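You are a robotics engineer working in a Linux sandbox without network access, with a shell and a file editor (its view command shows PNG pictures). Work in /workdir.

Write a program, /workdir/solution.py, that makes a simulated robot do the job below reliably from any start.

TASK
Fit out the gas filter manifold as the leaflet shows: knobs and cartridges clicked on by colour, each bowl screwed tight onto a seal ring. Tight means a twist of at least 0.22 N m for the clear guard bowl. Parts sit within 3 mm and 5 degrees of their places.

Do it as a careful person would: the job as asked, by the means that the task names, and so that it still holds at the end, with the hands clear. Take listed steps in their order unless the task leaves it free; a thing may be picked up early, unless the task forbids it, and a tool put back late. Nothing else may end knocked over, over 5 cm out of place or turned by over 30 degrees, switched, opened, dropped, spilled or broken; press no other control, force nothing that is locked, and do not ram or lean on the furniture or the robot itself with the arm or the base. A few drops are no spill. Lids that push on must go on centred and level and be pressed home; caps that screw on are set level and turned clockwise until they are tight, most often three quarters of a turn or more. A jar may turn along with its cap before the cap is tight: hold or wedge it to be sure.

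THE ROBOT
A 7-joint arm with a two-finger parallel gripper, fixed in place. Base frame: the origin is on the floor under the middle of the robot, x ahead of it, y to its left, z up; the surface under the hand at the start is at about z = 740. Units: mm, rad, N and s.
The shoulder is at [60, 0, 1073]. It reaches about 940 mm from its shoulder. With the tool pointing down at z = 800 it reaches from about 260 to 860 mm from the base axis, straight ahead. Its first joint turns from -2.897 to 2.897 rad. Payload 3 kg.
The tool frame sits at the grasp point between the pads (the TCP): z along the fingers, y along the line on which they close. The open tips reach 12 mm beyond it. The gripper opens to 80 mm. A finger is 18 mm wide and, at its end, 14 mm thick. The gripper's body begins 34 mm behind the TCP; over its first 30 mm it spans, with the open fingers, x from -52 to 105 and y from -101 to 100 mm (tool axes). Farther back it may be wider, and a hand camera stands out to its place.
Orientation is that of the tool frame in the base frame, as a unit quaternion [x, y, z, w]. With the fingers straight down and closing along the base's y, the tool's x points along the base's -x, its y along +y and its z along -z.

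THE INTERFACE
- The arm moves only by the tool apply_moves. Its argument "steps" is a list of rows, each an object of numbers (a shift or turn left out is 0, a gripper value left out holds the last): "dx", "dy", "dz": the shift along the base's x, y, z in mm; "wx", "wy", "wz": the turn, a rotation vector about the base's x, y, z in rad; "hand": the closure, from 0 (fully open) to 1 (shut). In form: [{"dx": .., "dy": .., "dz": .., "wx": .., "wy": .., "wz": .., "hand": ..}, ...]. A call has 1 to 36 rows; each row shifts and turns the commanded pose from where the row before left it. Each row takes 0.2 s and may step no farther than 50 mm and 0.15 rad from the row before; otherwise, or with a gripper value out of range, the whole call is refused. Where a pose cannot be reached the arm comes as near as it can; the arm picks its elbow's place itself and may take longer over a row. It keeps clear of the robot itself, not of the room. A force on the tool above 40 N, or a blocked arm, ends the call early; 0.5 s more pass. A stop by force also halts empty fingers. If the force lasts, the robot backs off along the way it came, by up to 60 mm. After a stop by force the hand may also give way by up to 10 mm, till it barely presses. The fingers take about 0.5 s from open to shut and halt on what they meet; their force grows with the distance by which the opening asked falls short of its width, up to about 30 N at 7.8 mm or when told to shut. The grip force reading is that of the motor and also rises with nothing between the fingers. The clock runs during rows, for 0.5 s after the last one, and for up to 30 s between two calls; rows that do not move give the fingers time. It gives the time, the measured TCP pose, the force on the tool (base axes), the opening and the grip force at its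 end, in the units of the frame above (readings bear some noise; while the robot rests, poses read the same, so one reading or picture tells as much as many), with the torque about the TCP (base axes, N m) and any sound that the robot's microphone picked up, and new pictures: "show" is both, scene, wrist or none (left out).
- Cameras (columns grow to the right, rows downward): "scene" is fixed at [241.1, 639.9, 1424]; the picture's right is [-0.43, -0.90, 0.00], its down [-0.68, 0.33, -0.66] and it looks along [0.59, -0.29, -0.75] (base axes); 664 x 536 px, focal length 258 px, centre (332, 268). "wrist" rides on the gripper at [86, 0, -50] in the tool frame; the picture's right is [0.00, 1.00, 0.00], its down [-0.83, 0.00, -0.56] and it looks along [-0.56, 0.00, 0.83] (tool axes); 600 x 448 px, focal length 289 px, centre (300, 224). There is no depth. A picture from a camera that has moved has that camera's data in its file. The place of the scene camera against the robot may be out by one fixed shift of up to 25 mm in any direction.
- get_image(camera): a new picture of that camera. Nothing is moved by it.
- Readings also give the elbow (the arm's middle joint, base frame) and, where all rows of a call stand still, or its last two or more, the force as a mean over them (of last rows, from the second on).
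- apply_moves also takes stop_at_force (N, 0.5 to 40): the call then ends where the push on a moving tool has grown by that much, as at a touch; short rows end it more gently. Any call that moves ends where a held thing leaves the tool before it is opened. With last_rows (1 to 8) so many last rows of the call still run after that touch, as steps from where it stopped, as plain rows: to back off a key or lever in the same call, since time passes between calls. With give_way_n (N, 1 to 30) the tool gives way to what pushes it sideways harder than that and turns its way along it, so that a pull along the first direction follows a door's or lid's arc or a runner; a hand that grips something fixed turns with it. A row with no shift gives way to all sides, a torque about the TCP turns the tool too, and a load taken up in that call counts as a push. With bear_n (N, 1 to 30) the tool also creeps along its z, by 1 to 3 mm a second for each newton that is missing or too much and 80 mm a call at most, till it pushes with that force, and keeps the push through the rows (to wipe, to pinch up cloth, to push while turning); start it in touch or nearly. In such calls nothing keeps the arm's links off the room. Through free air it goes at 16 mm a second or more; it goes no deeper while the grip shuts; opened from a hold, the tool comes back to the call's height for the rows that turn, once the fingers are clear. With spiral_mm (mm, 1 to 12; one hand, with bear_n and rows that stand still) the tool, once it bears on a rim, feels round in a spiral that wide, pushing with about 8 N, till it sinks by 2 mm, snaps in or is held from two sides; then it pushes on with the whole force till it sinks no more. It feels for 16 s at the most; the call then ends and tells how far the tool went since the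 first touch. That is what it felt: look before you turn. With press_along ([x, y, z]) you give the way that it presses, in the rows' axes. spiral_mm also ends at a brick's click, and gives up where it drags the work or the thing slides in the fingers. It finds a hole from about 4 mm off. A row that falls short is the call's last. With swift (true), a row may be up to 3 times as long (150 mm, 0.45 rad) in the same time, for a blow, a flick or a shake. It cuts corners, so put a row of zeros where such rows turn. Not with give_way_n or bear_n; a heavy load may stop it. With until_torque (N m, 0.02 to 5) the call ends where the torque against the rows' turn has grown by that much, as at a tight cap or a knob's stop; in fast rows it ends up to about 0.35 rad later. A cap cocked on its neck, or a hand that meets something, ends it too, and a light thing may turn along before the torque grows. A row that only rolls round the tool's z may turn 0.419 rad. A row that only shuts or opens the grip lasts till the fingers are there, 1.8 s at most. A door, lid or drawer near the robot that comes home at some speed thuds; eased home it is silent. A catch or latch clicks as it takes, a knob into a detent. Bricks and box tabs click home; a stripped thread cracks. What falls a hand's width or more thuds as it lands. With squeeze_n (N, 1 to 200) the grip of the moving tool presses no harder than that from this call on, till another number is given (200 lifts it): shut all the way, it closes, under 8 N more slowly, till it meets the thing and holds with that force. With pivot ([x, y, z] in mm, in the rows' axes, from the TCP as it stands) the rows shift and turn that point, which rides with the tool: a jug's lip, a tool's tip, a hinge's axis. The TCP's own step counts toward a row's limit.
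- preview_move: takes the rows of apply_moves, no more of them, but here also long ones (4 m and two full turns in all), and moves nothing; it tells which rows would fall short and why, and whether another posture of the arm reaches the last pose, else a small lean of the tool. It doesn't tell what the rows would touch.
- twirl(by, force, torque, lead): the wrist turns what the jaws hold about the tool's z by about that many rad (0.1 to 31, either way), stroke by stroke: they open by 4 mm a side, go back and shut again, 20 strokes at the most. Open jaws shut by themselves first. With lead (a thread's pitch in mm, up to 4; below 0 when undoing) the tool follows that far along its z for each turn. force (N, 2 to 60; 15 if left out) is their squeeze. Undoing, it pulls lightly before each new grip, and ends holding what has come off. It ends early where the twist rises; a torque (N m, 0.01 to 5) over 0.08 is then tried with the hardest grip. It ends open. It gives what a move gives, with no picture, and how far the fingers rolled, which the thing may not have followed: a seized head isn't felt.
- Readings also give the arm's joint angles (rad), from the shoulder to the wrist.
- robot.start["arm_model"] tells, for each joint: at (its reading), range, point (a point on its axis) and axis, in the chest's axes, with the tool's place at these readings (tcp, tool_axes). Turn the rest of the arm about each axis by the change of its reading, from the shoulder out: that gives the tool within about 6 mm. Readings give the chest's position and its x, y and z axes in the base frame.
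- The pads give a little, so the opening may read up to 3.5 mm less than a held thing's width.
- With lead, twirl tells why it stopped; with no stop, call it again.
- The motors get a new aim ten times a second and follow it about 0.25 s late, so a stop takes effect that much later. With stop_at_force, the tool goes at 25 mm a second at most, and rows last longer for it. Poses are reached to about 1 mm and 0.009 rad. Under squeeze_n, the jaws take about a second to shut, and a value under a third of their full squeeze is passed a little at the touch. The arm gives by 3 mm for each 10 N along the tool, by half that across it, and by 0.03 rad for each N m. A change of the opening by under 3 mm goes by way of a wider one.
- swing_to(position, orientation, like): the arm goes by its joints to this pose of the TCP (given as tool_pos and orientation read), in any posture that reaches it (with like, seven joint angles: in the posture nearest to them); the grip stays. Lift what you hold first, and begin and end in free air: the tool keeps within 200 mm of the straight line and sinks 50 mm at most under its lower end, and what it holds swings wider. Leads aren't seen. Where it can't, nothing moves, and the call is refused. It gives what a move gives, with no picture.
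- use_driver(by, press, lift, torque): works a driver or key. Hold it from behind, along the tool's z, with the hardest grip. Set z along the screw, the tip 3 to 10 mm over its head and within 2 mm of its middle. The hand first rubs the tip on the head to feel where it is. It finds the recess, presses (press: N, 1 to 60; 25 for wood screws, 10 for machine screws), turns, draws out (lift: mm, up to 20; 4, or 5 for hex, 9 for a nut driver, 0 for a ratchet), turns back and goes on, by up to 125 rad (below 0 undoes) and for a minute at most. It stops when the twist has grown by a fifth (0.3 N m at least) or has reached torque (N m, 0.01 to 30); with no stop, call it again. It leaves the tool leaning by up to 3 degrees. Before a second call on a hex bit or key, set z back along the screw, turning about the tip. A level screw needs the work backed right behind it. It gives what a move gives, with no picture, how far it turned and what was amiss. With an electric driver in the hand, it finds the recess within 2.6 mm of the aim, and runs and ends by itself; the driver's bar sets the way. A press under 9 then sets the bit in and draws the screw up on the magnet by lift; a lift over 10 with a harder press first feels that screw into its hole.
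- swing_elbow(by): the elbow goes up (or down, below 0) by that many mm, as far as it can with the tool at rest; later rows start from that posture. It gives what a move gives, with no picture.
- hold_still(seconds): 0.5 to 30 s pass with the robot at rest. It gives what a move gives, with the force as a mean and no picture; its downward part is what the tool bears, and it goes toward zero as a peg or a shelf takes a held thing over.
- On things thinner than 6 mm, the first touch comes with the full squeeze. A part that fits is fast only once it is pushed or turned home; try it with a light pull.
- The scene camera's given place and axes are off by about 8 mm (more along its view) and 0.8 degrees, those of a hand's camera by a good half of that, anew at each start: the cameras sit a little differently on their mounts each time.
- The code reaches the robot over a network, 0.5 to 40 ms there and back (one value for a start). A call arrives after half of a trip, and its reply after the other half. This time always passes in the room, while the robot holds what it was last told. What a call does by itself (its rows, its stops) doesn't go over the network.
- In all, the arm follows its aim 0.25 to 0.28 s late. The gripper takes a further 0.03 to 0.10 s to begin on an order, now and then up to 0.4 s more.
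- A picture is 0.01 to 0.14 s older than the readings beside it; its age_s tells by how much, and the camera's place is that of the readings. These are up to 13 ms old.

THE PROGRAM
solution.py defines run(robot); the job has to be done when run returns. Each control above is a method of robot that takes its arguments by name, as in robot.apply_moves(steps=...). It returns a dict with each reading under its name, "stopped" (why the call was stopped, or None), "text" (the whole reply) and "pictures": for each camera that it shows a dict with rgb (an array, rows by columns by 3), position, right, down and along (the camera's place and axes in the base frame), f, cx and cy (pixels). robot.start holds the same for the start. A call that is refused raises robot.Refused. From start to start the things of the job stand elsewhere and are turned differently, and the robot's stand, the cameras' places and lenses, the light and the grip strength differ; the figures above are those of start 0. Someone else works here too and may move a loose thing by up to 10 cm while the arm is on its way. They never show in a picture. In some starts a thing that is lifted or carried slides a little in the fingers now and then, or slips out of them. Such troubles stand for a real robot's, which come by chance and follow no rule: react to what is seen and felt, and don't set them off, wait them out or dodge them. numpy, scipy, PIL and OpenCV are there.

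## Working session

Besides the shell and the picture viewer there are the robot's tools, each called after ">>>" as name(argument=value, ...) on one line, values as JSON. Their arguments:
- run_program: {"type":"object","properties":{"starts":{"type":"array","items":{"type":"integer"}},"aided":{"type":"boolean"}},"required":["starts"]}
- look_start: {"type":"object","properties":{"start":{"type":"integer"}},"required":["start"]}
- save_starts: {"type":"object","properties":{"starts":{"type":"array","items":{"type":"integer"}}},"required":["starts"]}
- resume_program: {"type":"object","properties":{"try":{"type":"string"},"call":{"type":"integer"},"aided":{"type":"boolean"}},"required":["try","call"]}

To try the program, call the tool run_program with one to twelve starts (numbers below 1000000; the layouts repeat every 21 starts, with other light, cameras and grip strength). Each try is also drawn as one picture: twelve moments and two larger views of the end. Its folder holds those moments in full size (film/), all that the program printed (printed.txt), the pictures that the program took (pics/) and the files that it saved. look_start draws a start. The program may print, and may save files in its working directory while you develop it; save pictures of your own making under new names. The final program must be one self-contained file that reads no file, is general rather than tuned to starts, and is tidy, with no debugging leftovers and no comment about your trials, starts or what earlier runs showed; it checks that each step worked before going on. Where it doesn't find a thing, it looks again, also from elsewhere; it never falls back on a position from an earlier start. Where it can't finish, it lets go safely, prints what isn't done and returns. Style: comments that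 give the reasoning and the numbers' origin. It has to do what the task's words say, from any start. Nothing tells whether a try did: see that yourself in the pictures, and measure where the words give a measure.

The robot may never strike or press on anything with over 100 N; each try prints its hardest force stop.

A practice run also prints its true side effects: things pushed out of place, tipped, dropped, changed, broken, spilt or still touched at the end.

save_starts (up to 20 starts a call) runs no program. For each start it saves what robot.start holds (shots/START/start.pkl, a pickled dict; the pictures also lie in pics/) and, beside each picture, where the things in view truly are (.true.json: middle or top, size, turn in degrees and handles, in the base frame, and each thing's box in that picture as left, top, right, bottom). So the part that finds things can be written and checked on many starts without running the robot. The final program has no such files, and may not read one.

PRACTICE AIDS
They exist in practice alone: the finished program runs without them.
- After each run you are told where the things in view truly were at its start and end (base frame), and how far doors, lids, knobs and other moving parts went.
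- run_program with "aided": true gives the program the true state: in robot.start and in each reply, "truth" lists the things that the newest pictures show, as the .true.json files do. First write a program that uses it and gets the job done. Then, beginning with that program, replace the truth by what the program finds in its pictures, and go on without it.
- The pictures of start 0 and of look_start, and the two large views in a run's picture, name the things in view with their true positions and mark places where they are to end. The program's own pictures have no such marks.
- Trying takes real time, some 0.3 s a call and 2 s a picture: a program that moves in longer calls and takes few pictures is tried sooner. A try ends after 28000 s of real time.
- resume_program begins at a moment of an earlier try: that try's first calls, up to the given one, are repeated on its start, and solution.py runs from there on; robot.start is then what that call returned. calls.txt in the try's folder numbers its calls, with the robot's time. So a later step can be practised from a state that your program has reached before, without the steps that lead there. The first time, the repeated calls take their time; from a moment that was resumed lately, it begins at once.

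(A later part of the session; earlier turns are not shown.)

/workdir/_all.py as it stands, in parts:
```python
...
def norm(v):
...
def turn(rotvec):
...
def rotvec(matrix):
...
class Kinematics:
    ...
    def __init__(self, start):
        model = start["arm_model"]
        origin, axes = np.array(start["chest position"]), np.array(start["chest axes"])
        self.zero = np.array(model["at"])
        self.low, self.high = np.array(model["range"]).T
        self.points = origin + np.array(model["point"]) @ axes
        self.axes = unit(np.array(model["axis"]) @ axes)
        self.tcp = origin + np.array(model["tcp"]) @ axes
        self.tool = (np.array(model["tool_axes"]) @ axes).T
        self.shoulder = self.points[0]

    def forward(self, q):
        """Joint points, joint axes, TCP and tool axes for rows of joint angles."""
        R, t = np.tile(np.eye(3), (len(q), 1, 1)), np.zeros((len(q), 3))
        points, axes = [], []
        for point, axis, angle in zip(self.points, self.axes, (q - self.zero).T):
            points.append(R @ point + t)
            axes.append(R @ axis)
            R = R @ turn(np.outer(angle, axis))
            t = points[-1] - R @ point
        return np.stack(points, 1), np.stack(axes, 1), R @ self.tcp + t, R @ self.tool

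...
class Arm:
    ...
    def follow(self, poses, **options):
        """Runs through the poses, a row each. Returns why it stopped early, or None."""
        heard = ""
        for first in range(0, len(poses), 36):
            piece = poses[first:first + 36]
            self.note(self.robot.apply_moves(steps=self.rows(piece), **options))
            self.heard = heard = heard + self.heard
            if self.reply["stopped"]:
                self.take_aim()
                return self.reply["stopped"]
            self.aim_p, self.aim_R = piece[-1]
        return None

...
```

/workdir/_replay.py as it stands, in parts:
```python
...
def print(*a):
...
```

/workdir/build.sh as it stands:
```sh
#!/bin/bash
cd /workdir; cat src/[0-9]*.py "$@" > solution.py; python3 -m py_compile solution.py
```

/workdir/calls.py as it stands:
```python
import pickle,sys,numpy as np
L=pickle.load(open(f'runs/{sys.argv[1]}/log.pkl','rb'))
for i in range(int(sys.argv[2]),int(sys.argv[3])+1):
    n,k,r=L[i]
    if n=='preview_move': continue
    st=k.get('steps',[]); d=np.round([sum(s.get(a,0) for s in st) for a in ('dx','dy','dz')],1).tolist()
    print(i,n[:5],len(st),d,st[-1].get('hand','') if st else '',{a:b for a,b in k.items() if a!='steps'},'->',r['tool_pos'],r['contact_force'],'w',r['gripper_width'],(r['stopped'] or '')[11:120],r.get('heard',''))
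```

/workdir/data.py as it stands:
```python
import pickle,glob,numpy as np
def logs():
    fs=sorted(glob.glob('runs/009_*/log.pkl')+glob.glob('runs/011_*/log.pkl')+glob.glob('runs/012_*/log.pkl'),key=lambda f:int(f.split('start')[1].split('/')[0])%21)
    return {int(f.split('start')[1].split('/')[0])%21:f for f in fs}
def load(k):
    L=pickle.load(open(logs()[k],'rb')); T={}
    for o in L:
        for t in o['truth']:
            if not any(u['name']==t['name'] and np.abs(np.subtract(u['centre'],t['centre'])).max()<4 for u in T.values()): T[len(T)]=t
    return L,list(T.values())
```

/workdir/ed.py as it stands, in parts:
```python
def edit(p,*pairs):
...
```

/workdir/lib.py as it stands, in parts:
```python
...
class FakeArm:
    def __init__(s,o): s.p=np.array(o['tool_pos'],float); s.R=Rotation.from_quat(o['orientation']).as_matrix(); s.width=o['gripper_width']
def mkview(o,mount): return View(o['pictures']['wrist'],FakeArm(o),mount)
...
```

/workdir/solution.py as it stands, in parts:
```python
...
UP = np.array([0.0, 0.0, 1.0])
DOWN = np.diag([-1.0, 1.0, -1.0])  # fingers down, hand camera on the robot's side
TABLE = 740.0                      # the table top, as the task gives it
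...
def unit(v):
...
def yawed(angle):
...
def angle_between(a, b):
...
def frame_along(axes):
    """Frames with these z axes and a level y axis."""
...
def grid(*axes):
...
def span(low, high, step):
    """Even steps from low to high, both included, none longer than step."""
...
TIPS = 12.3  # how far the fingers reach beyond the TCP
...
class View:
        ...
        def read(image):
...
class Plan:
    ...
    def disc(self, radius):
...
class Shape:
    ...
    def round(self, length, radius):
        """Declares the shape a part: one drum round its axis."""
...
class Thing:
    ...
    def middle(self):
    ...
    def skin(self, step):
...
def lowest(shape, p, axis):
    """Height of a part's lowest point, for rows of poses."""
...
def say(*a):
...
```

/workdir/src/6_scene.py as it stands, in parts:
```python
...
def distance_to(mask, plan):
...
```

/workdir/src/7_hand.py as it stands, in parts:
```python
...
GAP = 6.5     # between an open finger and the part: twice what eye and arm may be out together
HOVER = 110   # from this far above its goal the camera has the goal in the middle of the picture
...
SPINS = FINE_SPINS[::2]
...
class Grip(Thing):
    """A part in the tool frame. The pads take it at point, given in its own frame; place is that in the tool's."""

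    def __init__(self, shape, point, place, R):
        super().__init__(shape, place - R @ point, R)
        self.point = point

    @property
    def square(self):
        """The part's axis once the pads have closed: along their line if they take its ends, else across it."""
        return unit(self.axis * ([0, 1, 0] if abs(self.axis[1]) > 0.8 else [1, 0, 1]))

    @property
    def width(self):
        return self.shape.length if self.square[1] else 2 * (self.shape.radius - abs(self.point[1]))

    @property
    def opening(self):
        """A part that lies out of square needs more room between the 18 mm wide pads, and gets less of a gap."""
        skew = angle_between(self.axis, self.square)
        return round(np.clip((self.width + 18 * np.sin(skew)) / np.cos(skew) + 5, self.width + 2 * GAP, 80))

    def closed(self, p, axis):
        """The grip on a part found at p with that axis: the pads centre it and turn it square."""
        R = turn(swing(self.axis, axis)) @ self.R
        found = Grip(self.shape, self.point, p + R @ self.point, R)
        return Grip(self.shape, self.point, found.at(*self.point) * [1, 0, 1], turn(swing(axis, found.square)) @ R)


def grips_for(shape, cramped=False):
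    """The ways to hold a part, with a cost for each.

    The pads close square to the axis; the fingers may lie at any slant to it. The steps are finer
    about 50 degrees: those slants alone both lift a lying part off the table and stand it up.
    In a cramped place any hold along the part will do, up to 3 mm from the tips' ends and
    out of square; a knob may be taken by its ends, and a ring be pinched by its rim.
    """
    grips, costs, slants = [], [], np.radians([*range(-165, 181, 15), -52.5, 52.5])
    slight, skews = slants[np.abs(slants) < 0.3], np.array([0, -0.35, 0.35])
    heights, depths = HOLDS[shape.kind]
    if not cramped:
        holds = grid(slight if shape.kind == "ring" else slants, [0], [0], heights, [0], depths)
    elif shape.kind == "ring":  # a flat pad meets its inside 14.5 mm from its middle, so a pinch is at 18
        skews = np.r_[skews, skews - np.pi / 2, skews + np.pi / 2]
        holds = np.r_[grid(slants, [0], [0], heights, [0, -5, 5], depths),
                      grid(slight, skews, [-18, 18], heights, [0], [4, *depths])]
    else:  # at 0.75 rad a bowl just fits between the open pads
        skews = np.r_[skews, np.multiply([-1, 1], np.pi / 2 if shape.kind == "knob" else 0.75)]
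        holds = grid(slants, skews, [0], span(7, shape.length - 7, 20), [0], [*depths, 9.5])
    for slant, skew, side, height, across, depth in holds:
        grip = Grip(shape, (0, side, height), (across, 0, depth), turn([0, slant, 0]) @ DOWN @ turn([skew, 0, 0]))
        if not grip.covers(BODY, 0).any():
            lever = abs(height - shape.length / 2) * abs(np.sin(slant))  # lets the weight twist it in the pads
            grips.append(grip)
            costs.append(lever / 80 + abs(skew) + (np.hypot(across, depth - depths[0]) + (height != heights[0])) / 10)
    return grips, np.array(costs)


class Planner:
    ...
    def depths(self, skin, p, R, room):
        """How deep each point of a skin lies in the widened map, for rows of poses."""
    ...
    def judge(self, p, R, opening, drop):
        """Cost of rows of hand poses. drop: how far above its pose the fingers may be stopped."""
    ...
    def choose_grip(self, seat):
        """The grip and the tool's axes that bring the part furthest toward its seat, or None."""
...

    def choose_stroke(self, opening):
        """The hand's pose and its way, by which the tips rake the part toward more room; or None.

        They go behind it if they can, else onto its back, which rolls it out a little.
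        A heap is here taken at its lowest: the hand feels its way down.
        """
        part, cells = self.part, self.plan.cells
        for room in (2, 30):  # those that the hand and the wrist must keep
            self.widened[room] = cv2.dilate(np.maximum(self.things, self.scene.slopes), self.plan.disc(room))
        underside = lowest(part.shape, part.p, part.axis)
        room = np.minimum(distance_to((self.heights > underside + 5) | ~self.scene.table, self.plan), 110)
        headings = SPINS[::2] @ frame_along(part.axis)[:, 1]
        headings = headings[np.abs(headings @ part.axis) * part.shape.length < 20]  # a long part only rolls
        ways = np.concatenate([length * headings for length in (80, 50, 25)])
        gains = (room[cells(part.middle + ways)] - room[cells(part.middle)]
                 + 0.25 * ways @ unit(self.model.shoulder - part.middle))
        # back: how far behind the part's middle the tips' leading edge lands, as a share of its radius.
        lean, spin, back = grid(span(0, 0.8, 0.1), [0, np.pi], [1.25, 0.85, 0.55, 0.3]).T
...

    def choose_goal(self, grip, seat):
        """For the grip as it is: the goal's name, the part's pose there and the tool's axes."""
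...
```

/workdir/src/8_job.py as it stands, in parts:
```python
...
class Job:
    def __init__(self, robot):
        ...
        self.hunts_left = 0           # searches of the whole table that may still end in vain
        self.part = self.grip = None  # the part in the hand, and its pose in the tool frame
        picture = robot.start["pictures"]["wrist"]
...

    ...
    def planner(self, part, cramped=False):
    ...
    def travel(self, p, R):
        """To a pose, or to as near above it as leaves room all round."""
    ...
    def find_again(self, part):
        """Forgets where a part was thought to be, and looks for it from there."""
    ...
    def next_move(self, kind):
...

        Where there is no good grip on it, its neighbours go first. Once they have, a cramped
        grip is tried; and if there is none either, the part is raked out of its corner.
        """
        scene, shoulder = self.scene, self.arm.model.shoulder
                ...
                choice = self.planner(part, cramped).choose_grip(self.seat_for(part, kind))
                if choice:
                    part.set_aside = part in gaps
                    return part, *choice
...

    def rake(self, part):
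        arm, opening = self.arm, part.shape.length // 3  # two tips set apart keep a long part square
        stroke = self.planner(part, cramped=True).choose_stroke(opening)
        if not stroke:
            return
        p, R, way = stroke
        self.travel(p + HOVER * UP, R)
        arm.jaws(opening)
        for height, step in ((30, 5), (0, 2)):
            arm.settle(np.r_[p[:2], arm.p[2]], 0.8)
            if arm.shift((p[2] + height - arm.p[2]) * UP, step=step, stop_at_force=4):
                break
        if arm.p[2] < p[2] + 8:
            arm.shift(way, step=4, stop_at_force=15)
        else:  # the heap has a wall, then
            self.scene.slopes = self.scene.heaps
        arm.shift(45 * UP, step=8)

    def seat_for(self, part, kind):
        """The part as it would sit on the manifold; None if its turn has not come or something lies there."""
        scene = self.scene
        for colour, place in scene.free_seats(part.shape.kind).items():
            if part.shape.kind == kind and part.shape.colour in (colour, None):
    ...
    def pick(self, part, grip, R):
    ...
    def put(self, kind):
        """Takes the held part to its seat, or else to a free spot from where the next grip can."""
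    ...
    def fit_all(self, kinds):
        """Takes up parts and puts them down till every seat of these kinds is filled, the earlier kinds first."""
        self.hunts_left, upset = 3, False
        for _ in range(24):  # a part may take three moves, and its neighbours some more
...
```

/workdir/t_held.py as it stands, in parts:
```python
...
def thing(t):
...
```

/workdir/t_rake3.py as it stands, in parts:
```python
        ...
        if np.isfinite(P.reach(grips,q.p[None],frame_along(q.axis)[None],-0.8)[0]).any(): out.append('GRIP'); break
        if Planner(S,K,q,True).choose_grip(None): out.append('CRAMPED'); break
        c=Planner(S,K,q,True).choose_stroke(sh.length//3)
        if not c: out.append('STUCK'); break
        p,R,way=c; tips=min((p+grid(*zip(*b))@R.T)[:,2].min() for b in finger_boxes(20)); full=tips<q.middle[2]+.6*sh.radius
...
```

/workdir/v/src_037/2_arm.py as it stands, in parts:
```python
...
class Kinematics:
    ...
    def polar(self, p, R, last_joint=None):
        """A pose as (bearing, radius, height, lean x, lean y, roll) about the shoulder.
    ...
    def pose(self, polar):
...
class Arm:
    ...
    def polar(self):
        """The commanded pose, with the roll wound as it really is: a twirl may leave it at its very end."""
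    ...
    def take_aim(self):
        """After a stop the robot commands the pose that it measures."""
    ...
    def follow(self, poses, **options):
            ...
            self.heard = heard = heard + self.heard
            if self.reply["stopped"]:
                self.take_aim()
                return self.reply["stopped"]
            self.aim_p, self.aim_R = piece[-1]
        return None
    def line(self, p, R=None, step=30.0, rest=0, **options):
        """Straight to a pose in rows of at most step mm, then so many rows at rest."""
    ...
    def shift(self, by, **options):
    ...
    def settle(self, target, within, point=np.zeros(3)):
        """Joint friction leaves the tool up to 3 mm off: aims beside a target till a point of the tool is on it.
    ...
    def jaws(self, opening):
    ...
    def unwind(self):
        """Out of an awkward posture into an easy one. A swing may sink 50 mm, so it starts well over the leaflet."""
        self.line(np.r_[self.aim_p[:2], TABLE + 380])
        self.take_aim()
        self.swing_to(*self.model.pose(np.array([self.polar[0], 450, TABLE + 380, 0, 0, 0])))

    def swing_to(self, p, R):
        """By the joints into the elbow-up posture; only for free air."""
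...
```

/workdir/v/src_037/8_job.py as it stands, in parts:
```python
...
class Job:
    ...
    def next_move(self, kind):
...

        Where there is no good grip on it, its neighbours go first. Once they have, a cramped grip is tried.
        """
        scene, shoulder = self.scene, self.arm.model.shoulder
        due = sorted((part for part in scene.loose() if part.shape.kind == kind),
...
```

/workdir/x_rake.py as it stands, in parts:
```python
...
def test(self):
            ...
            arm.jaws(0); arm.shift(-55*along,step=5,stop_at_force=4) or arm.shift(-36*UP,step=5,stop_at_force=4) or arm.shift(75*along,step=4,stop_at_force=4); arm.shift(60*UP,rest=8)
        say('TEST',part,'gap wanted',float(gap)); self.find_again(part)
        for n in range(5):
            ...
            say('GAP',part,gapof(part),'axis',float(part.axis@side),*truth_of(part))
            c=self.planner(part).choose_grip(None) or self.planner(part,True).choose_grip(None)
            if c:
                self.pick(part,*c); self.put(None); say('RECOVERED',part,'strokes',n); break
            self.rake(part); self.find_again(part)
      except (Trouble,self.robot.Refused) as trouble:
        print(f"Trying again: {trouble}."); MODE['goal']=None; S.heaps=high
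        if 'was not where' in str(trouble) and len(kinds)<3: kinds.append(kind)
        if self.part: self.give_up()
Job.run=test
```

```bash
cd /workdir && python3 calls.py 040_start174 82 89 2>&1 | cut -c1-250; python3 - <<'E'
from lib import *
L=pickle.load(open('runs/040_start174/log.pkl','rb'))
Rc=None
for i in range(76,99):
    n,k,r=L[i]
    if n=='preview_move': print(i,n,r['text'][:300].replace('\n',' | ')); continue
    R=Rotation.from_quat(r['orientation']).as_matrix()
    if Rc is None: Rc=R
    elif n=='apply_moves':
        for s in k['steps']: Rc=turn([s.get(w,0) for w in('wx','wy','wz')])@Rc
    print(i,n,len(k.get('steps',[])),np.array(r['tool_pos']),np.array(r['joint angles']),'off',rotvec(R@Rc.T),[x for x in r if x not in L[0][2]], r['text'].split('chest axes')[1][55:300])
E
```

```text
82 apply 1 [0.0, 0.0, 3.9]  {} -> [822.2, 122.8, 916.9] [1.0, 0.3, 0.7] w 0.2  
83 apply 11 [24.5, -38.6, 97.7]  {} -> [832.6, 104.0, 1015.8] [-0.2, -0.2, -0.5] w 0.2  
84 apply 1 [0.0, 0.0, 0.0]  {'show': 'wrist'} -> [832.5, 104.4, 1015.4] [0.2, 0.0, -0.6] w 0.2  
86 apply 12 [22.7, 94.4, -72.7]  {} -> [854.3, 197.3, 943.7] [0.4, -0.6, 0.5] w 0.2  
87 apply 1 [0, 0, 0] 0.6125 {} -> [854.3, 197.5, 943.7] [-0.3, 1.0, 0.4] w 30.9  
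88 apply 8 [11.6, -16.2, 0.0]  {'stop_at_force': 8} -> [866.4, 181.9, 941.6] [0.3, -0.4, -0.3] w 30.9  
89 apply 3 [1.9, -3.7, 1.7]  {'stop_at_force': 8} -> [868.4, 178.2, 942.6] [0.8, 0.0, -0.2] w 30.9  
76 apply_moves 11 [788.3 115.6 912.3] [ 0.37  0.69 -0.26  1.53  0.24  0.79 -0.13] off [0. 0. 0.] ["joints allow a turn about the tool's z of"] 
77 apply_moves 1 [788.8 116.1 912.7] [ 0.37  0.7  -0.26  1.53  0.23  0.79 -0.13] off [-0.  0. -0.] ['mean force', "joints allow a turn about the tool's z of"] 
78 preview_move every row is in reach
79 apply_moves 2 [822.1 122.4 913.3] [ 0.27  1.04 -0.24  0.84  0.21  1.37 -0.07] off [ 0.  0. -0.] ["joints allow a turn about the tool's z of"] 
80 apply_moves 1 [822.  122.8 913.4] [ 0.27  1.04 -0.24  0.84  0.21  1.37 -0.07] off [ 0. -0. -0.] ['mean force', "joints allow a turn about the tool's z of"] 
81 preview_move every row is in reach
82 apply_moves 1 [822.2 122.8 916.9] [ 0.27  1.04 -0.24  0.84  0.21  1.38 -0.07] off [ 0. -0. -0.] ["joints allow a turn about the tool's z of"] 
83 apply_moves 11 [ 832.6  104.  1015.8] [ 0.15  1.05 -0.04  0.55  0.04  1.59 -0.63] off [-0.03  0.04 -0.7 ] ['out of reach, approached as far as the arm can', "joints allow a turn about the tool's z of"] 
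84 apply_moves 1 [ 832.5  104.4 1015.4] [ 0.15  1.05 -0.04  0.55  0.04  1.59 -0.63] off [-0.03  0.05 -0.7 ] ['mean force', "joints allow a turn about the tool's z of"] 
85 preview_move every row is in reach
86 apply_moves 12 [854.3 197.3 943.7] [ 0.43  0.84 -0.26  1.29  0.22  0.66  0.83] off [ 0.31  0.04 -0.64] ["joints allow a turn about the tool's z of"] 
87 apply_moves 1 [854.3 197.5 943.7] [ 0.43  0.84 -0.26  1.29  0.22  0.66  0.83] off [ 0.31  0.04 -0.64] ['mean force', "joints allow a turn about the tool's z of"] 
88 apply_moves 8 [866.4 181.9 941.6] [ 0.39  0.87 -0.25  1.23  0.23  0.68  0.81] off [ 0.31  0.04 -0.64] ["joints allow a turn about the tool's z of"] 
89 apply_moves 3 [868.4 178.2 942.6] [ 0.39  0.87 -0.24  1.22  0.23  0.68  0.8 ] off [ 0.31  0.04 -0.64] ["joints allow a turn about the tool's z of"] 
90 apply_moves 2 [868.9 177.3 943.5] [ 0.39  0.87 -0.24  1.22  0.23  0.69  0.8 ] off [ 0.31  0.04 -0.64] ["joints allow a turn about the tool's z of"] 
91 apply_moves 28 [867.8 178.4 805.1] [ 0.36  1.11 -0.2   1.16  0.25  0.51  0.79] off [ 0.31  0.04 -0.64] ["joints allow a turn about the tool's z of"] 
92 apply_moves 2 [868.7 177.  804.6] [ 0.36  1.11 -0.2   1.15  0.25  0.51  0.79] off [ 0.31  0.04 -0.64] ["joints allow a turn about the tool's z of"] 
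93 apply_moves 16 [870.1 177.1 790.8] [ 0.35  1.15 -0.19  1.13  0.25  0.49  0.79] off [ 0.32  0.03 -0.64] ["joints allow a turn about the tool's z of", 'stopped in row 11'] topped in row 11: the force on the tool changed by as much as was asked; the commanded pose now lies on the row's line, as far along as the tool got
94 apply_moves 6 [869.9 176.3 835.1] [ 0.36  1.05 -0.2   1.19  0.25  0.53  0.79] off [ 0.32  0.04 -0.64] ["joints allow a turn about the tool's z of"] 
95 preview_move every row is in reach
96 apply_moves 4 [869.4 176.8 960.8] [ 0.38  0.85 -0.24  1.21  0.21  0.72  0.81] off [ 0.31  0.04 -0.64] ["joints allow a turn about the tool's z of"] 1.0]]
97 apply_moves 5 [831.5 214.6 950.4] [ 0.32  1.24 -0.2   0.39  0.19  1.52  1.32] off [ 0.04 -0.03 -0.7 ] ["joints allow a turn about the tool's z of"] 
98 apply_moves 1 [831.5 214.4 951.3] [ 0.32  1.25 -0.2   0.37  0.19  1.53  1.32] off [ 0.04 -0.03 -0.7 ] ['mean force', "joints allow a turn about the tool's z of"] 
```

```bash
cd /workdir && python3 - <<'E'
from lib import *
import collections
keys=collections.Counter()
for f in sorted(glob.glob('runs/0[234]*/log.pkl')):
    try: L=pickle.load(open(f,'rb'))
    except Exception as e: continue
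    prev=None
    for i,(n,k,r) in enumerate(L):
        if not isinstance(r,dict) or n=='preview_move': continue
        for x in r:
            if x not in L[0][2]: keys[(n,x.rstrip('0123456789')[:70],bool(r.get('stopped')))]+=1
            if 'reach' in x or 'short' in x:
                st=k.get('steps',[]); p=np.array(prev['tool_pos'])+np.cumsum([[s.get(w,0) for w in('dx','dy','dz')] for s in st],0) if st else np.zeros((1,3))
                print(f.split('/')[1],i,n,len(st),{a:b for a,b in k.items() if a!='steps'},r['stopped'] and r['stopped'][:30],'|',str(r[x])[:330],'| end miss %.0f'%norm(p[-1]-r['tool_pos']))
        prev=r
for k,v in keys.most_common(): print(v,k)
E
```

```text
020_start46 945 apply_moves 7 {} None | row 5 (row 5: the arm is stretched; short by 8.0 mm and 0.0 rad) | end miss 26
030_start122 59 apply_moves 3 {} None | row 2 (row 2: joint 7 at its end (1 is at the shoulder); short by 1.0 mm and 0.07 rad) | end miss 1
030_start122 85 apply_moves 3 {} None | row 2 (row 2: joint 7 at its end (1 is at the shoulder); short by 0.0 mm and 0.07 rad) | end miss 1
030_start122 90 apply_moves 7 {} None | row 5 (row 5: joint 7 at its end (1 is at the shoulder); short by 10.0 mm and 0.0 rad) | end miss 65
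030_start158 59 apply_moves 3 {} None | row 2 (row 2: joint 7 at its end (1 is at the shoulder); short by 0.0 mm and 0.07 rad) | end miss 0
030_start158 85 apply_moves 3 {} None | row 2 (row 2: joint 7 at its end (1 is at the shoulder); short by 0.0 mm and 0.07 rad) | end miss 1
030_start158 90 apply_moves 7 {} None | row 4 (row 4: joint 7 at its end (1 is at the shoulder); short by 10.0 mm and 0.0 rad) | end miss 92
031_start161 927 apply_moves 7 {} None | row 3 (row 3: the arm is stretched; short by 10.0 mm and 0.0 rad) | end miss 44
033_start218 2017 apply_moves 6 {} None | row 6 (row 6: the arm is stretched; short by 10.0 mm and 0.0 rad) | end miss 10
039_start174 89 apply_moves 7 {} None | row 6 (row 6: the arm is stretched; short by 20.0 mm and 0.0 rad) | end miss 48
040_start174 83 apply_moves 11 {} None | row 6 (row 6: the arm is stretched; short by 7.0 mm and 0.122 rad) | end miss 24
040_start174 109 apply_moves 7 {} None | row 7 (row 7: the arm is stretched; short by 19.0 mm and 0.0 rad) | end miss 19
040_start174 124 apply_moves 7 {} None | row 7 (row 7: the arm is stretched; short by 17.0 mm and 0.0 rad) | end miss 19
040_start174 139 apply_moves 7 {} None | row 7 (row 7: the arm is stretched; short by 21.0 mm and 0.0 rad) | end miss 21
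040_start174 154 apply_moves 7 {} None | row 7 (row 7: the arm is stretched; short by 18.0 mm and 0.0 rad) | end miss 18
040_start174 169 apply_moves 7 {} None | row 7 (row 7: the arm is stretched; short by 18.0 mm and 0.0 rad) | end miss 17
040_start182 217 apply_moves 7 {} None | row 2 (row 2: the arm is stretched; short by 10.0 mm and 0.0 rad) | end miss 160
040_start184 83 apply_moves 7 {} None | row 7 (row 7: the arm is stretched; short by 30.0 mm and 0.0 rad) | end miss 29
040_start184 154 apply_moves 7 {} None | row 6 (row 6: the arm is stretched; short by 11.0 mm and 0.0 rad) | end miss 40
040_start187 89 apply_moves 7 {} None | row 6 (row 6: the arm is stretched; short by 19.0 mm and 0.0 rad) | end miss 49
040_start188 106 apply_moves 1 {} None | row 1 (row 1: the arm is stretched; short by 7.0 mm and 0.0 rad) | end miss 7
48133 ('apply_moves', "joints allow a turn about the tool's z of", False)
18682 ('apply_moves', 'mean force', False)
1414 ('apply_moves', 'stopped in row ', True)
1403 ('apply_moves', "joints allow a turn about the tool's z of", True)
600 ('apply_moves', 'stops so far', False)
515 ('apply_moves', 'heard', True)
231 ('twirl', 'fingers rolled', True)
231 ('twirl', 'strokes', True)
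227 ('twirl', 'mean force', True)
226 ('twirl', 'fingers rolled', False)
226 ('twirl', 'strokes', False)
223 ('twirl', 'mean force', False)
45 ('apply_moves', 'mean force', True)
43 ('apply_moves', 'the tool went since the first touch', True)
21 ('apply_moves', 'out of reach, approached as far as the arm can', False)
20 ('apply_moves', 'stops so far', True)
13 ('swing_to', 'stops so far', False)
5 ('apply_moves', 'heard', False)
4 ('apply_moves', 'the tool went since the first touch', False)
3 ('twirl', 'stops so far', False)
3 ('twirl', 'stops so far', True)
1 ('twirl', 'heard', True)
```

```bash
cd /workdir && cp v/src_037/6_scene.py src/6_scene.py && python3 - <<'E'
from ed import edit
edit('src/2_arm.py',
("""            if self.reply["stopped"]:
                self.take_aim()
                return self.reply["stopped"]
""","""            stopped = self.reply["stopped"] or self.reply.get("out of reach, approached as far as the arm can")
            if stopped:
                self.take_aim()
                return stopped
"""),
("""        self.line(np.r_[self.aim_p[:2], TABLE + 380])
        self.take_aim()
        self.swing_to(*self.model.pose(np.array([self.polar[0], 450, TABLE + 380, 0, 0, 0])))
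""","""        p, R = self.model.pose(np.array([self.polar[0], 450, TABLE + 380, 0, 0, 0]))
        if self.line(np.r_[self.aim_p[:2], p[2]]):  # a stretched arm gets up there only if it is drawn in
            self.line(np.r_[(2 * self.aim_p + p)[:2] / 3, p[2]])
        self.swing_to(p, R)
"""))
s=open('src/7_hand.py').read()
a=s.index("    def choose_stroke"); b=s.index("    def choose_goal")
s=s[:a]+'''    def ways_out(self):
        """Yields level shifts that give the part more room or bring it nearer, the best first; none into a thing."""
        part, cells = self.part, self.plan.cells
        walls = (self.heights > lowest(part.shape, part.p, part.axis) + 5) | ~self.scene.table
        room = np.minimum(distance_to(walls, self.plan), 110)  # half the palm's width is enough
        headings = SPINS[::2] @ frame_along(part.axis)[:, 1]
        headings = headings[np.abs(headings @ part.axis) * part.shape.length < 20]  # a long part only rolls
        ways = np.concatenate([length * headings for length in (80, 50, 25)])
        gains = (room[cells(part.middle + ways)] - room[cells(part.middle)]
                 + 0.25 * ways @ unit(self.model.shoulder - part.middle))
        for way in ways[np.argsort(-gains)[:np.sum(gains > 10)]]:
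            swept = part.skin(6)[:, None] + np.outer(span(6, norm(way), 4), unit(way))
            if (self.things[cells(swept)] < swept[..., 2] + 3).all():
                yield way

    def choose_stroke(self, opening):
        """The hand's pose and its way, by which the tips rake a low part out of a corner; or None.

        They go behind it if they can, else onto its back, which rolls it out a little.
        A heap is here taken to rise from the table, as the leaflet does: the hand feels its way down.
        """
        part, scene = self.part, self.scene
        half = part.middle[2] - lowest(part.shape, part.p, part.axis)
        heights = np.maximum(self.things, np.minimum(scene.heaps, TABLE + 2 * scene.into_heap))
        for room in (2, 30):  # the rooms that the hand and the wrist must keep
            self.widened[room] = cv2.dilate(heights, self.plan.disc(room))
        # back: how far behind the part's middle the tips' leading edge lands, as a share of its radius.
        lean, spin, back = grid(span(0, 0.8, 0.1), [0, np.pi], [1.25, 0.85, 0.55, 0.3]).T
        up = half * np.sqrt(np.maximum(1 - back ** 2, 0))
        for way in self.ways_out() if half < 30 else ():  # a taller part would meet the palm
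            leaning = yawed(np.arctan2(way[1], way[0])) @ turn(np.outer(lean, [0, 1, 0]))
            edge = part.middle - np.outer(back * part.shape.radius, unit(way)) + np.outer(up, UP)
            p, R = edge - leaning @ [9.5, 0, -TIPS], leaning @ yawed(spin) @ DOWN
            cost = sum(self.judge(p + share * way, R, opening, 0) for share in (0, 0.5, 1)) - 30 * back
            if np.isfinite(cost).any():
                return p[cost.argmin()], R[cost.argmin()], way
        return None

'''+s[b:]
open('src/7_hand.py','w').write(s)
edit('src/7_hand.py',
('''    @property
    def width(self):
''','''    @property
    def skew(self):
        return angle_between(self.axis, self.square)

    @property
    def width(self):
'''),
("""        skew = angle_between(self.axis, self.square)
        return round(np.clip((self.width + 18 * np.sin(skew)) / np.cos(skew) + 5, self.width + 2 * GAP, 80))
""","""        return round(np.clip((self.width + 18 * np.sin(self.skew)) / np.cos(self.skew) + 5, self.width + 2 * GAP, 80))
"""),
("""            grips.append(grip)
            costs.append(lever / 80 + abs(skew) + (np.hypot(across, depth - depths[0]) + (height != heights[0])) / 10)
""","""            by_a_corner = grip.skew > 0.5 and min(height, shape.length - height) < 20  # may be squeezed out
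            grips.append(grip)
            costs.append(lever / 80 + abs(skew) + 8 * by_a_corner
                         + (np.hypot(across, depth - depths[0]) + (height != heights[0])) / 10)
"""))
s=open('src/8_job.py').read()
a=s.index("    def rake("); b=s.index("    def seat_for")
s=s[:a]+'''    def rake(self, part):
        """Draws a part toward open table with the fingertips. Returns whether there was a stroke to try."""
        arm, opening = self.arm, part.shape.length // 3  # two tips set apart keep a long part square
        stroke = self.strokes_left and self.planner(part, cramped=True).choose_stroke(opening)
        if not stroke:
            return False
        p, R, way = stroke
        self.strokes_left -= 1
        self.travel(p + HOVER * UP, R)
        arm.jaws(opening)
        for height, step in ((25, 5), (-3, 2)):  # aiming low makes sure of the touch on its back
            arm.settle(np.r_[p[:2], arm.p[2]], 0.8)
            if arm.shift(-min(arm.p[2] - p[2] - height, arm.tips - TABLE - 2) * UP, step=step, stop_at_force=4):
                break
        if arm.p[2] < p[2] + 8:
            arm.shift(way - 1.5 * UP, step=4, stop_at_force=15)  # riding over a rolling part takes up to 12 N
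        else:  # the heap has a wall, then
            self.strokes_left = 0
        arm.shift(45 * UP, step=8)
        return True

'''+s[b:]
open('src/8_job.py','w').write(s)
edit('src/8_job.py',
("""            self.rake(part)
""",""),
("""        Where there is no good grip on it, its neighbours go first. Once they have, a cramped
        grip is tried; and if there is none either, the part is raked out of its corner.
""","""        Where there is no good grip on it, its neighbours go first. Once they have, a cramped grip is tried.
        If there is none, or only one far out of square, the part is first raked out of its corner.
"""),
("""                if choice:
                    part.set_aside""","""                if cramped and (not choice or choice[0].skew > 0.5) and self.rake(part):
                    self.find_again(part)
                    return None
                if choice:
                    part.set_aside"""),
("""        self.part = self.grip = None  # the part""","""        self.strokes_left = 0         # how often a part may still be raked
        self.part = self.grip = None  # the part"""),
("self.hunts_left, upset = 3, False","self.hunts_left, self.strokes_left, upset = 3, 6, False"))
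s=open('x_rake.py').read()
s=s.replace("""            c=self.planner(part).choose_grip(None) or self.planner(part,True).choose_grip(None)
            if c:
                self.pick(part,*c); self.put(None); say('RECOVERED',part,'strokes',n); break
            self.rake(part); self.find_again(part)
""","""            c=self.planner(part).choose_grip(None) or self.planner(part,True).choose_grip(None)
            if (not c or c[0].skew>.5) and self.rake(part): self.find_again(part); continue
            if c: self.pick(part,*c); self.put(None); say('RECOVERED',part,'strokes',n)
            else: say('STUCK')
            break
""").replace("say('TEST',","self.strokes_left=6; say('TEST',")
open('x_rake.py','w').write(s)
E
./build.sh; awk 'length>120{print FILENAME": "FNR}' solution.py; python3 t_rake.py | cut -c1-120; sed -i "s/if Planner(S,K,q,True).choose_grip(None): out.append('CRAMPED'); break/g=Planner(S,K,q,True).choose_grip(None)\n        if g and g[0].skew<.5: out.append('CRAMPED'); break/; s/if not c: out.append('STUCK'); break/if not c: out.append('SKEW%.0f'%g[0].point[2] if g else 'STUCK'); break/" t_rake3.py;  seq 170 190 | sed 's/^/L/' | OMP_NUM_THREADS=1 timeout 280 xargs -P 2 -n 1 python3 t_rake3.py > /tmp/r3.txt; awk '{print $NF}' /tmp/r3.txt | sort | uniq -c; grep "STUCK\|SKEW" /tmp/r3.txt| sort
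```

```text
blue cartridge 40 ('behind 20.2 z 29.0', array([ 0.23,  0.31, -0.92]), 'cam side -0.9', array([-47.36, -64.47,   0.  ]),
blue cartridge 30 ('behind 20.2 z 29.0', array([ 0.23,  0.31, -0.92]), 'cam side -0.9', array([-47.36, -64.47,   0.  ]),
blue cartridge 22 ('behind 15.0 z 36.3', array([ 0.23,  0.31, -0.92]), 'cam side -0.9', array([-47.36, -64.47,   0.  ]),
blue cartridge 15 ('behind 11.1 z 40.6', array([ 0.23,  0.31, -0.92]), 'cam side -0.9', array([-47.36, -64.47,   0.  ]),
blue cartridge 10 ('behind 9.6 z 40.9', array([ 0.28,  0.39, -0.88]), 'cam side -0.9', array([-47.36, -64.47,   0.  ]), 
blue cartridge 8 ('behind 7.9 z 42.3', array([ 0.23,  0.31, -0.92]), 'cam side -0.9', array([-47.36, -64.47,   0.  ]), -
bowl 40 ('behind 32.1 z 38.7', array([ 0.23,  0.31, -0.92]), 'cam side -0.9', array([-47.36, -64.47,   0.  ]), -80) 0.2
bowl 30 ('behind 23.1 z 51.2', array([ 0.23,  0.31, -0.92]), 'cam side -0.9', array([-47.36, -64.47,   0.  ]), -80) 0.2
bowl 22 ('behind 23.1 z 51.2', array([ 0.23,  0.31, -0.92]), 'cam side -0.9', array([-47.36, -64.47,   0.  ]), -80) 0.2
bowl 15 ('behind 21.6 z 51.5', array([ 0.28,  0.39, -0.88]), 'cam side -0.9', array([-47.36, -64.47,   0.  ]), -80) 0.2
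blue knob 40 ('behind 10.0 z 34.9', array([ 0.06,  0.56, -0.83]), 'cam side -0.7', array([ -8.78, -79.52,   0.  ]), -69)
blue knob 30 ('behind 19.6 z 27.7', array([ 0.23,  0.31, -0.92]), 'cam side -0.9', array([-47.36, -64.47,   0.  ]), -80)
blue knob 22 ('behind 14.6 z 34.4', array([ 0.23,  0.31, -0.92]), 'cam side -0.9', array([-47.36, -64.47,   0.  ]), -80)
blue knob 15 ('behind 10.8 z 38.3', array([ 0.23,  0.31, -0.92]), 'cam side -0.9', array([-47.36, -64.47,   0.  ]), -80)
blue knob 10 ('behind 9.3 z 38.6', array([ 0.28,  0.39, -0.88]), 'cam side -0.9', array([-47.36, -64.47,   0.  ]), -80) 
blue knob 8 ('behind 7.7 z 39.8', array([ 0.23,  0.31, -0.92]), 'cam side -0.9', array([-47.36, -64.47,   0.  ]), -80) 0
ring 40 ('behind 22.1 z 18.1', array([ 0.19,  0.34, -0.92]), 'cam side -0.9', array([-40.  , -69.28,   0.  ]), -80) 0.2
ring 30 ('behind 15.7 z 18.7', array([ 0.19,  0.34, -0.92]), 'cam side -0.9', array([-40.  , -69.28,   0.  ]), -80) 0.2
ring 22 ('behind 10.3 z 18.9', array([ 0.19,  0.34, -0.92]), 'cam side -0.9', array([-40.  , -69.28,   0.  ]), -80) 0.2
ring 15 None 0.9
     26 CRAMPED
     14 GRIP
      1 SKEW23
      1 SKEW24
      7 SKEW39
      2 SKEW42
      6 SKEW56
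      2 SKEW60
      1 SKEW7
      2 SKEW72
      1 SKEW94
     21 STUCK
L170 bowl at [ 157. -231.] gap 47 R 661 rake50/lean0.3N SKEW42
L170 cartridge at [210. 149.] gap 58 R 775 rake50/lean0.4N SKEW39
L170 cartridge at [248. 242.] gap 22 R 850 rake80/lean0.6N SKEW56
L171 bowl at [203. -56.] gap 39 R 710 rake50/lean0.3N SKEW24
L171 cartridge at [ 167. -207.] gap 49 R 668 rake50/lean0.2N SKEW39
L171 cartridge at [ 179. -119.] gap 52 R 680 rake25/lean0.2N STUCK
L172 cartridge at [ 161. -171.] gap 56 R 729 rake25/lean0.3N SKEW23
L172 cartridge at [ 169. -101.] gap 35 R 736 STUCK
L173 bowl at [233. 153.] gap 31 R 857 roll80/lean0.5N rake50/lean0.5N SKEW94
L173 cartridge at [ 167. -224.] gap 37 R 738 rake50/lean0.3N SKEW56
L173 cartridge at [215.  -4.] gap 29 R 796 rake50/lean0.4N rake25/lean0.1N SKEW39
L174 bowl at [209. 244.] gap 56 R 911 STUCK
L174 cartridge at [213. 219.] gap 52 R 901 STUCK
L174 cartridge at [249. -46.] gap 18 R 827 rake80/lean0.4N SKEW39
L175 bowl at [237. 159.] gap 31 R 869 roll80/lean0.6N rake50/lean0.6N SKEW60
L175 cartridge at [ 168. -238.] gap 18 R 718 rake50/lean0.5N STUCK
L175 cartridge at [165.  33.] gap 38 R 755 roll50/lean0.0N rake25/lean0.1N SKEW56
L176 cartridge at [245. 213.] gap 20 R 890 STUCK
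L178 bowl at [213. 158.] gap 50 R 935 STUCK
L178 cartridge at [239. 135.] gap 26 R 952 STUCK
L178 cartridge at [250. 136.] gap 15 R 963 STUCK
L179 bowl at [136. -93.] gap 55 R 689 STUCK
L179 cartridge at [ 121. -193.] gap 48 R 672 rake25/lean0.3N STUCK
L179 cartridge at [212. 217.] gap 57 R 851 rake50/lean0.6N SKEW39
L180 bowl at [ 156. -105.] gap 59 R 731 STUCK
L180 cartridge at [ 185. -152.] gap 21 R 755 roll25/lean0.3N rake25/lean0.5F rake25/lean0.0N STUCK
L182 bowl at [268.  37.] gap 32 R 847 STUCK
L182 cartridge at [ 221. -105.] gap 50 R 788 rake50/lean0.4N SKEW39
L183 bowl at [226. 187.] gap 36 R 892 STUCK
L183 cartridge at [ 132. -219.] gap 49 R 759 rake25/lean0.4N SKEW56
L183 cartridge at [205. 235.] gap 55 R 889 roll80/lean0.8F rake50/lean0.8F SKEW72
L184 cartridge at [218. 113.] gap 51 R 833 rake50/lean0.4N SKEW39
L185 bowl at [ 192. -247.] gap 34 R 772 rake50/lean0.4N SKEW42
L185 cartridge at [ 185. -146.] gap 38 R 753 rake50/lean0.3N SKEW72
L186 cartridge at [278.  25.] gap 43 R 828 STUCK
L187 bowl at [240.  95.] gap 28 R 861 roll80/lean0.5F roll80/lean0.4F rake50/lean0.4F SKEW60
L187 cartridge at [ 221. -102.] gap 53 R 794 rake50/lean0.3N SKEW56
L187 cartridge at [ 247. -128.] gap 29 R 817 rake80/lean0.4N SKEW56
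L188 cartridge at [ 115. -210.] gap 47 R 666 STUCK
L188 knob at [250.  49.] gap 29 R 841 STUCK
L189 bowl at [ 161. -161.] gap 25 R 717 STUCK
L189 cartridge at [247. 170.] gap 20 R 905 STUCK
L190 bowl at [246.  60.] gap 27 R 793 SKEW7
L190 cartridge at [278.  16.] gap 17 R 811 STUCK
```

```bash
cd /workdir && sed -i 's/^Job.run=test/_jr=Job.run; Job.run=lambda s: test(s) if "truth" in s.robot.start else _jr(s)/' x_rake.py && ./build.sh dev_spy.py x_rake.py
```

```text
(no output)
```

>>> run_program(starts=[187,174,173,177,185,170], aided=true)

```text
start 187: the program ran to its end; ended at 47 s after 45 calls; force stops 0; side effects: none; picture: runs/041_start187/film.png
truly, at the start (base frame, mm): black seal ring middle [40.0, 707.0, 760.0], turned -44.0 degrees; black seal ring middle [93.0, 655.0, 760.0], turned -44.0 degrees; blue valve knob middle [482.0, 313.0, 758.0], turned 10.0 degrees; blue oil cartridge middle [597.0, 361.0, 753.0], turned 133.0 degrees; clear guard bowl middle [146.0, 844.0, 799.0], turned -172.0 degrees; orange valve knob middle [394.0, 294.0, 758.0], turned -15.0 degrees; orange water cartridge middle [667.0, 231.0, 787.0], turned 46.0 degrees; clear guard bowl middle [90.0, 745.0, 809.0], turned 139.0 degrees; green valve knob middle [480.0, 193.0, 758.0], turned 115.0 degrees; green oxygen cartridge middle [554.0, 433.0, 787.0], turned -123.0 degrees; clear guard bowl middle [250.0, 778.0, 761.0], turned -47.0 degrees; filter manifold middle [318.0, 544.0, 764.0], turned -45.0 degrees; bowl board middle [67.0, 734.0, 751.0], turned -44.0 degrees
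truly, at the end (base frame, mm): black seal ring middle [-13.0, 759.0, 760.0], turned -44.0 degrees; black seal ring middle [40.0, 707.0, 760.0], turned -44.0 degrees; black seal ring middle [93.0, 655.0, 760.0], turned -44.0 degrees; blue valve knob middle [482.0, 313.0, 758.0], turned 10.0 degrees; blue oil cartridge middle [597.0, 361.0, 753.0], turned 133.0 degrees; clear guard bowl middle [146.0, 844.0, 799.0], turned -172.0 degrees; orange valve knob middle [394.0, 294.0, 758.0], turned -15.0 degrees; orange water cartridge middle [667.0, 231.0, 787.0], turned 46.0 degrees; clear guard bowl middle [90.0, 745.0, 809.0], turned 139.0 degrees; green valve knob middle [480.0, 193.0, 758.0], turned 115.0 degrees; green oxygen cartridge middle [554.0, 433.0, 787.0], turned -123.0 degrees; clear guard bowl middle [250.0, 778.0, 761.0], turned -47.0 degrees; bowl board middle [67.0, 734.0, 751.0], turned -44.0 degrees
AttributeError: 'Scene' object has no attribute 'slopes'

start 174: the program ran to its end; ended at 48 s after 45 calls; force stops 0; side effects: none; picture: runs/041_start174/film.png
truly, at the start (base frame, mm): black seal ring middle [515.0, 646.0, 760.0], turned -86.0 degrees; black seal ring middle [520.0, 572.0, 760.0], turned -86.0 degrees; black seal ring middle [525.0, 498.0, 760.0], turned -86.0 degrees; blue valve knob middle [532.0, -50.0, 758.0], turned -90.0 degrees; blue oil cartridge middle [610.0, -32.0, 797.0], turned -59.0 degrees; clear guard bowl middle [689.0, 607.0, 799.0], turned 149.0 degrees; orange valve knob middle [465.0, 28.0, 752.0], turned -89.0 degrees; orange water cartridge middle [600.0, -220.0, 787.0], turned -59.0 degrees; clear guard bowl middle [604.0, 578.0, 809.0], turned -86.0 degrees; green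 valve knob middle [564.0, -118.0, 758.0], turned 83.0 degrees; green oxygen cartridge middle [682.0, -2.0, 787.0], turned 43.0 degrees; clear guard bowl middle [683.0, 476.0, 799.0], turned -131.0 degrees; cartridge board middle [570.0, -50.0, 749.0], turned -90.0 degrees; filter manifold middle [610.0, 260.0, 764.0], turned -90.0 degrees
truly, at the end (base frame, mm): black seal ring middle [515.0, 646.0, 760.0], turned -86.0 degrees; black seal ring middle [520.0, 572.0, 760.0], turned -86.0 degrees; black seal ring middle [525.0, 498.0, 760.0], turned -86.0 degrees; blue valve knob middle [532.0, -50.0, 758.0], turned -90.0 degrees; blue oil cartridge middle [610.0, -32.0, 797.0], turned -59.0 degrees; clear guard bowl middle [689.0, 607.0, 799.0], turned 149.0 degrees; orange valve knob middle [465.0, 28.0, 752.0], turned -89.0 degrees; orange water cartridge middle [600.0, -220.0, 787.0], turned -59.0 degrees; clear guard bowl middle [604.0, 578.0, 809.0], turned -86.0 degrees; green valve knob middle [564.0, -118.0, 758.0], turned 83.0 degrees; green oxygen cartridge middle [682.0, -2.0, 787.0], turned 43.0 degrees; clear guard bowl middle [683.0, 476.0, 799.0], turned -131.0 degrees; bowl board middle [558.0, 574.0, 751.0], turned -86.0 degrees
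AttributeError: 'Scene' object has no attribute 'slopes'

start 173: the program ran to its end; ended at 47 s after 45 calls; force stops 0; side effects: none; picture: runs/041_start173/film.png
truly, at the start (base frame, mm): black seal ring middle [127.0, 593.0, 760.0], turned -44.0 degrees; blue valve knob middle [488.0, 213.0, 758.0], turned -23.0 degrees; blue oil cartridge middle [641.0, 341.0, 787.0], turned -107.0 degrees; clear guard bowl middle [-12.0, 812.0, 761.0], turned -129.0 degrees; orange valve knob middle [429.0, 225.0, 748.0], turned 114.0 degrees; orange water cartridge middle [698.0, 310.0, 787.0], turned 11.0 degrees; clear guard bowl middle [179.0, 825.0, 799.0], turned 105.0 degrees; green valve knob middle [651.0, 123.0, 748.0], turned 132.0 degrees; green oxygen cartridge middle [582.0, 414.0, 753.0], turned 133.0 degrees; clear guard bowl middle [234.0, 747.0, 799.0], turned -108.0 degrees; filter manifold middle [354.0, 509.0, 764.0], turned -45.0 degrees; bowl board middle [100.0, 671.0, 751.0], turned -44.0 degrees
truly, at the end (base frame, mm): black seal ring middle [20.0, 696.0, 760.0], turned -44.0 degrees; black seal ring middle [73.0, 644.0, 760.0], turned -44.0 degrees; black seal ring middle [127.0, 593.0, 760.0], turned -44.0 degrees; blue valve knob middle [488.0, 213.0, 758.0], turned -23.0 degrees; blue oil cartridge middle [641.0, 341.0, 787.0], turned -107.0 degrees; clear guard bowl middle [-12.0, 812.0, 761.0], turned -129.0 degrees; orange valve knob middle [429.0, 225.0, 748.0], turned 114.0 degrees; orange water cartridge middle [698.0, 310.0, 787.0], turned 11.0 degrees; clear guard bowl middle [179.0, 825.0, 799.0], turned 105.0 degrees; green valve knob middle [651.0, 123.0, 748.0], turned 132.0 degrees;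 green oxygen cartridge middle [582.0, 414.0, 753.0], turned 133.0 degrees; clear guard bowl middle [234.0, 747.0, 799.0], turned -108.0 degrees; bowl board middle [100.0, 671.0, 751.0], turned -44.0 degrees
AttributeError: 'Scene' object has no attribute 'slopes'

start 177: the program ran to its end; ended at 44 s after 42 calls; force stops 0; side effects: none; picture: runs/041_start177/film.png
truly, at the start (base frame, mm): black seal ring middle [531.0, 604.0, 760.0], turned -90.0 degrees; black seal ring middle [531.0, 530.0, 760.0], turned -90.0 degrees; black seal ring middle [531.0, 456.0, 760.0], turned -90.0 degrees; blue valve knob middle [490.0, -122.0, 758.0], turned -92.0 degrees; blue oil cartridge middle [640.0, -98.0, 797.0], turned -3.0 degrees; clear guard bowl middle [674.0, 666.0, 799.0], turned 47.0 degrees; orange valve knob middle [474.0, -24.0, 753.0], turned 49.0 degrees; orange water cartridge middle [625.0, -234.0, 787.0], turned 137.0 degrees; clear guard bowl middle [685.0, 511.0, 799.0], turned 79.0 degrees; green valve knob middle [571.0, -236.0, 748.0], turned -66.0 degrees; green oxygen cartridge middle [648.0, -45.0, 797.0], turned -79.0 degrees; clear guard bowl middle [618.0, 488.0, 809.0], turned -96.0 degrees; cartridge board middle [570.0, -100.0, 749.0], turned -90.0 degrees; filter manifold middle [610.0, 210.0, 764.0], turned -90.0 degrees
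truly, at the end (base frame, mm): black seal ring middle [531.0, 604.0, 760.0], turned -90.0 degrees; black seal ring middle [531.0, 530.0, 760.0], turned -90.0 degrees; black seal ring middle [531.0, 456.0, 760.0], turned -90.0 degrees; blue valve knob middle [490.0, -122.0, 758.0], turned -92.0 degrees; blue oil cartridge middle [640.0, -98.0, 797.0], turned -3.0 degrees; clear guard bowl middle [674.0, 666.0, 799.0], turned 47.0 degrees; orange valve knob middle [474.0, -24.0, 753.0], turned 49.0 degrees; orange water cartridge middle [625.0, -234.0, 787.0], turned 137.0 degrees; clear guard bowl middle [685.0, 511.0, 799.0], turned 79.0 degrees; green valve knob middle [571.0, -236.0, 748.0], turned -66.0 degrees; green oxygen cartridge middle [648.0, -45.0, 797.0], turned -79.0 degrees; clear guard bowl middle [618.0, 488.0, 809.0], turned -96.0 degrees; bowl board middle [569.0, 530.0, 751.0], turned -90.0 degrees
AttributeError: 'Scene' object has no attribute 'slopes'

start 185: the program ran to its end; ended at 58 s after 55 calls; force stops 0; side effects: none; picture: runs/041_start185/film.png
truly, at the start (base frame, mm): black seal ring middle [60.0, 691.0, 760.0], turned -43.0 degrees; black seal ring middle [113.0, 640.0, 760.0], turned -43.0 degrees; black seal ring middle [167.0, 590.0, 760.0], turned -43.0 degrees; blue valve knob middle [489.0, 157.0, 748.0], turned -34.0 degrees; blue oil cartridge middle [675.0, 258.0, 797.0], turned 169.0 degrees; clear guard bowl middle [66.0, 784.0, 799.0], turned -77.0 degrees; orange valve knob middle [448.0, 211.0, 748.0], turned 127.0 degrees; orange water cartridge middle [685.0, 187.0, 797.0], turned -154.0 degrees; clear guard bowl middle [214.0, 826.0, 761.0], turned 140.0 degrees; green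 valve knob middle [661.0, 81.0, 748.0], turned -70.0 degrees; green oxygen cartridge middle [578.0, 286.0, 797.0], turned 143.0 degrees; clear guard bowl middle [259.0, 744.0, 799.0], turned 56.0 degrees; cartridge board middle [590.0, 229.0, 749.0], turned -44.0 degrees
truly, at the end (base frame, mm): black seal ring middle [60.0, 691.0, 760.0], turned -43.0 degrees; black seal ring middle [113.0, 640.0, 760.0], turned -43.0 degrees; black seal ring middle [167.0, 590.0, 760.0], turned -43.0 degrees; blue valve knob middle [489.0, 157.0, 748.0], turned -34.0 degrees; blue oil cartridge middle [675.0, 258.0, 797.0], turned 169.0 degrees; clear guard bowl middle [66.0, 784.0, 799.0], turned -77.0 degrees; orange valve knob middle [448.0, 211.0, 748.0], turned 127.0 degrees; orange water cartridge middle [685.0, 187.0, 797.0], turned -154.0 degrees; clear guard bowl middle [214.0, 826.0, 761.0], turned 140.0 degrees; green valve knob middle [661.0, 81.0, 748.0], turned -70.0 degrees; green oxygen cartridge middle [578.0, 286.0, 797.0], turned 143.0 degrees; clear guard bowl middle [259.0, 744.0, 799.0], turned 56.0 degrees; bowl board middle [139.0, 668.0, 751.0], turned -43.0 degrees
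AttributeError: 'Scene' object has no attribute 'slopes'

start 170: the program ran to its end; ended at 50 s after 48 calls; force stops 0; side effects: none; picture: runs/041_start170/film.png
truly, at the start (base frame, mm): black seal ring middle [482.0, 544.0, 760.0], turned -90.0 degrees; black seal ring middle [482.0, 470.0, 760.0], turned -90.0 degrees; black seal ring middle [482.0, 396.0, 760.0], turned -90.0 degrees; blue valve knob middle [440.0, -143.0, 758.0], turned 92.0 degrees; blue oil cartridge middle [644.0, -194.0, 787.0], turned -88.0 degrees; clear guard bowl middle [631.0, 533.0, 799.0], turned 157.0 degrees; orange valve knob middle [433.0, -88.0, 758.0], turned -143.0 degrees; orange water cartridge middle [635.0, -240.0, 787.0], turned -116.0 degrees; clear guard bowl middle [655.0, 434.0, 799.0], turned -24.0 degrees; green valve knob middle [504.0, -320.0, 748.0], turned 167.0 degrees; green oxygen cartridge middle [641.0, -85.0, 787.0], turned -102.0 degrees; clear guard bowl middle [566.0, 396.0, 809.0], turned -90.0 degrees; cartridge board middle [465.0, -141.0, 749.0], turned -98.0 degrees; filter manifold middle [560.0, 160.0, 764.0], turned -90.0 degrees
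truly, at the end (base frame, mm): black seal ring middle [482.0, 544.0, 760.0], turned -90.0 degrees; black seal ring middle [482.0, 470.0, 760.0], turned -90.0 degrees; black seal ring middle [482.0, 396.0, 760.0], turned -90.0 degrees; blue valve knob middle [440.0, -143.0, 758.0], turned 92.0 degrees; clear guard bowl middle [631.0, 533.0, 799.0], turned 157.0 degrees; orange valve knob middle [433.0, -88.0, 758.0], turned -143.0 degrees; clear guard bowl middle [655.0, 434.0, 799.0], turned -24.0 degrees; green oxygen cartridge middle [641.0, -85.0, 787.0], turned -102.0 degrees; clear guard bowl middle [566.0, 396.0, 809.0], turned -90.0 degrees; bowl board middle [520.0, 470.0, 751.0], turned -90.0 degrees
AttributeError: 'Scene' object has no attribute 'slopes'
```

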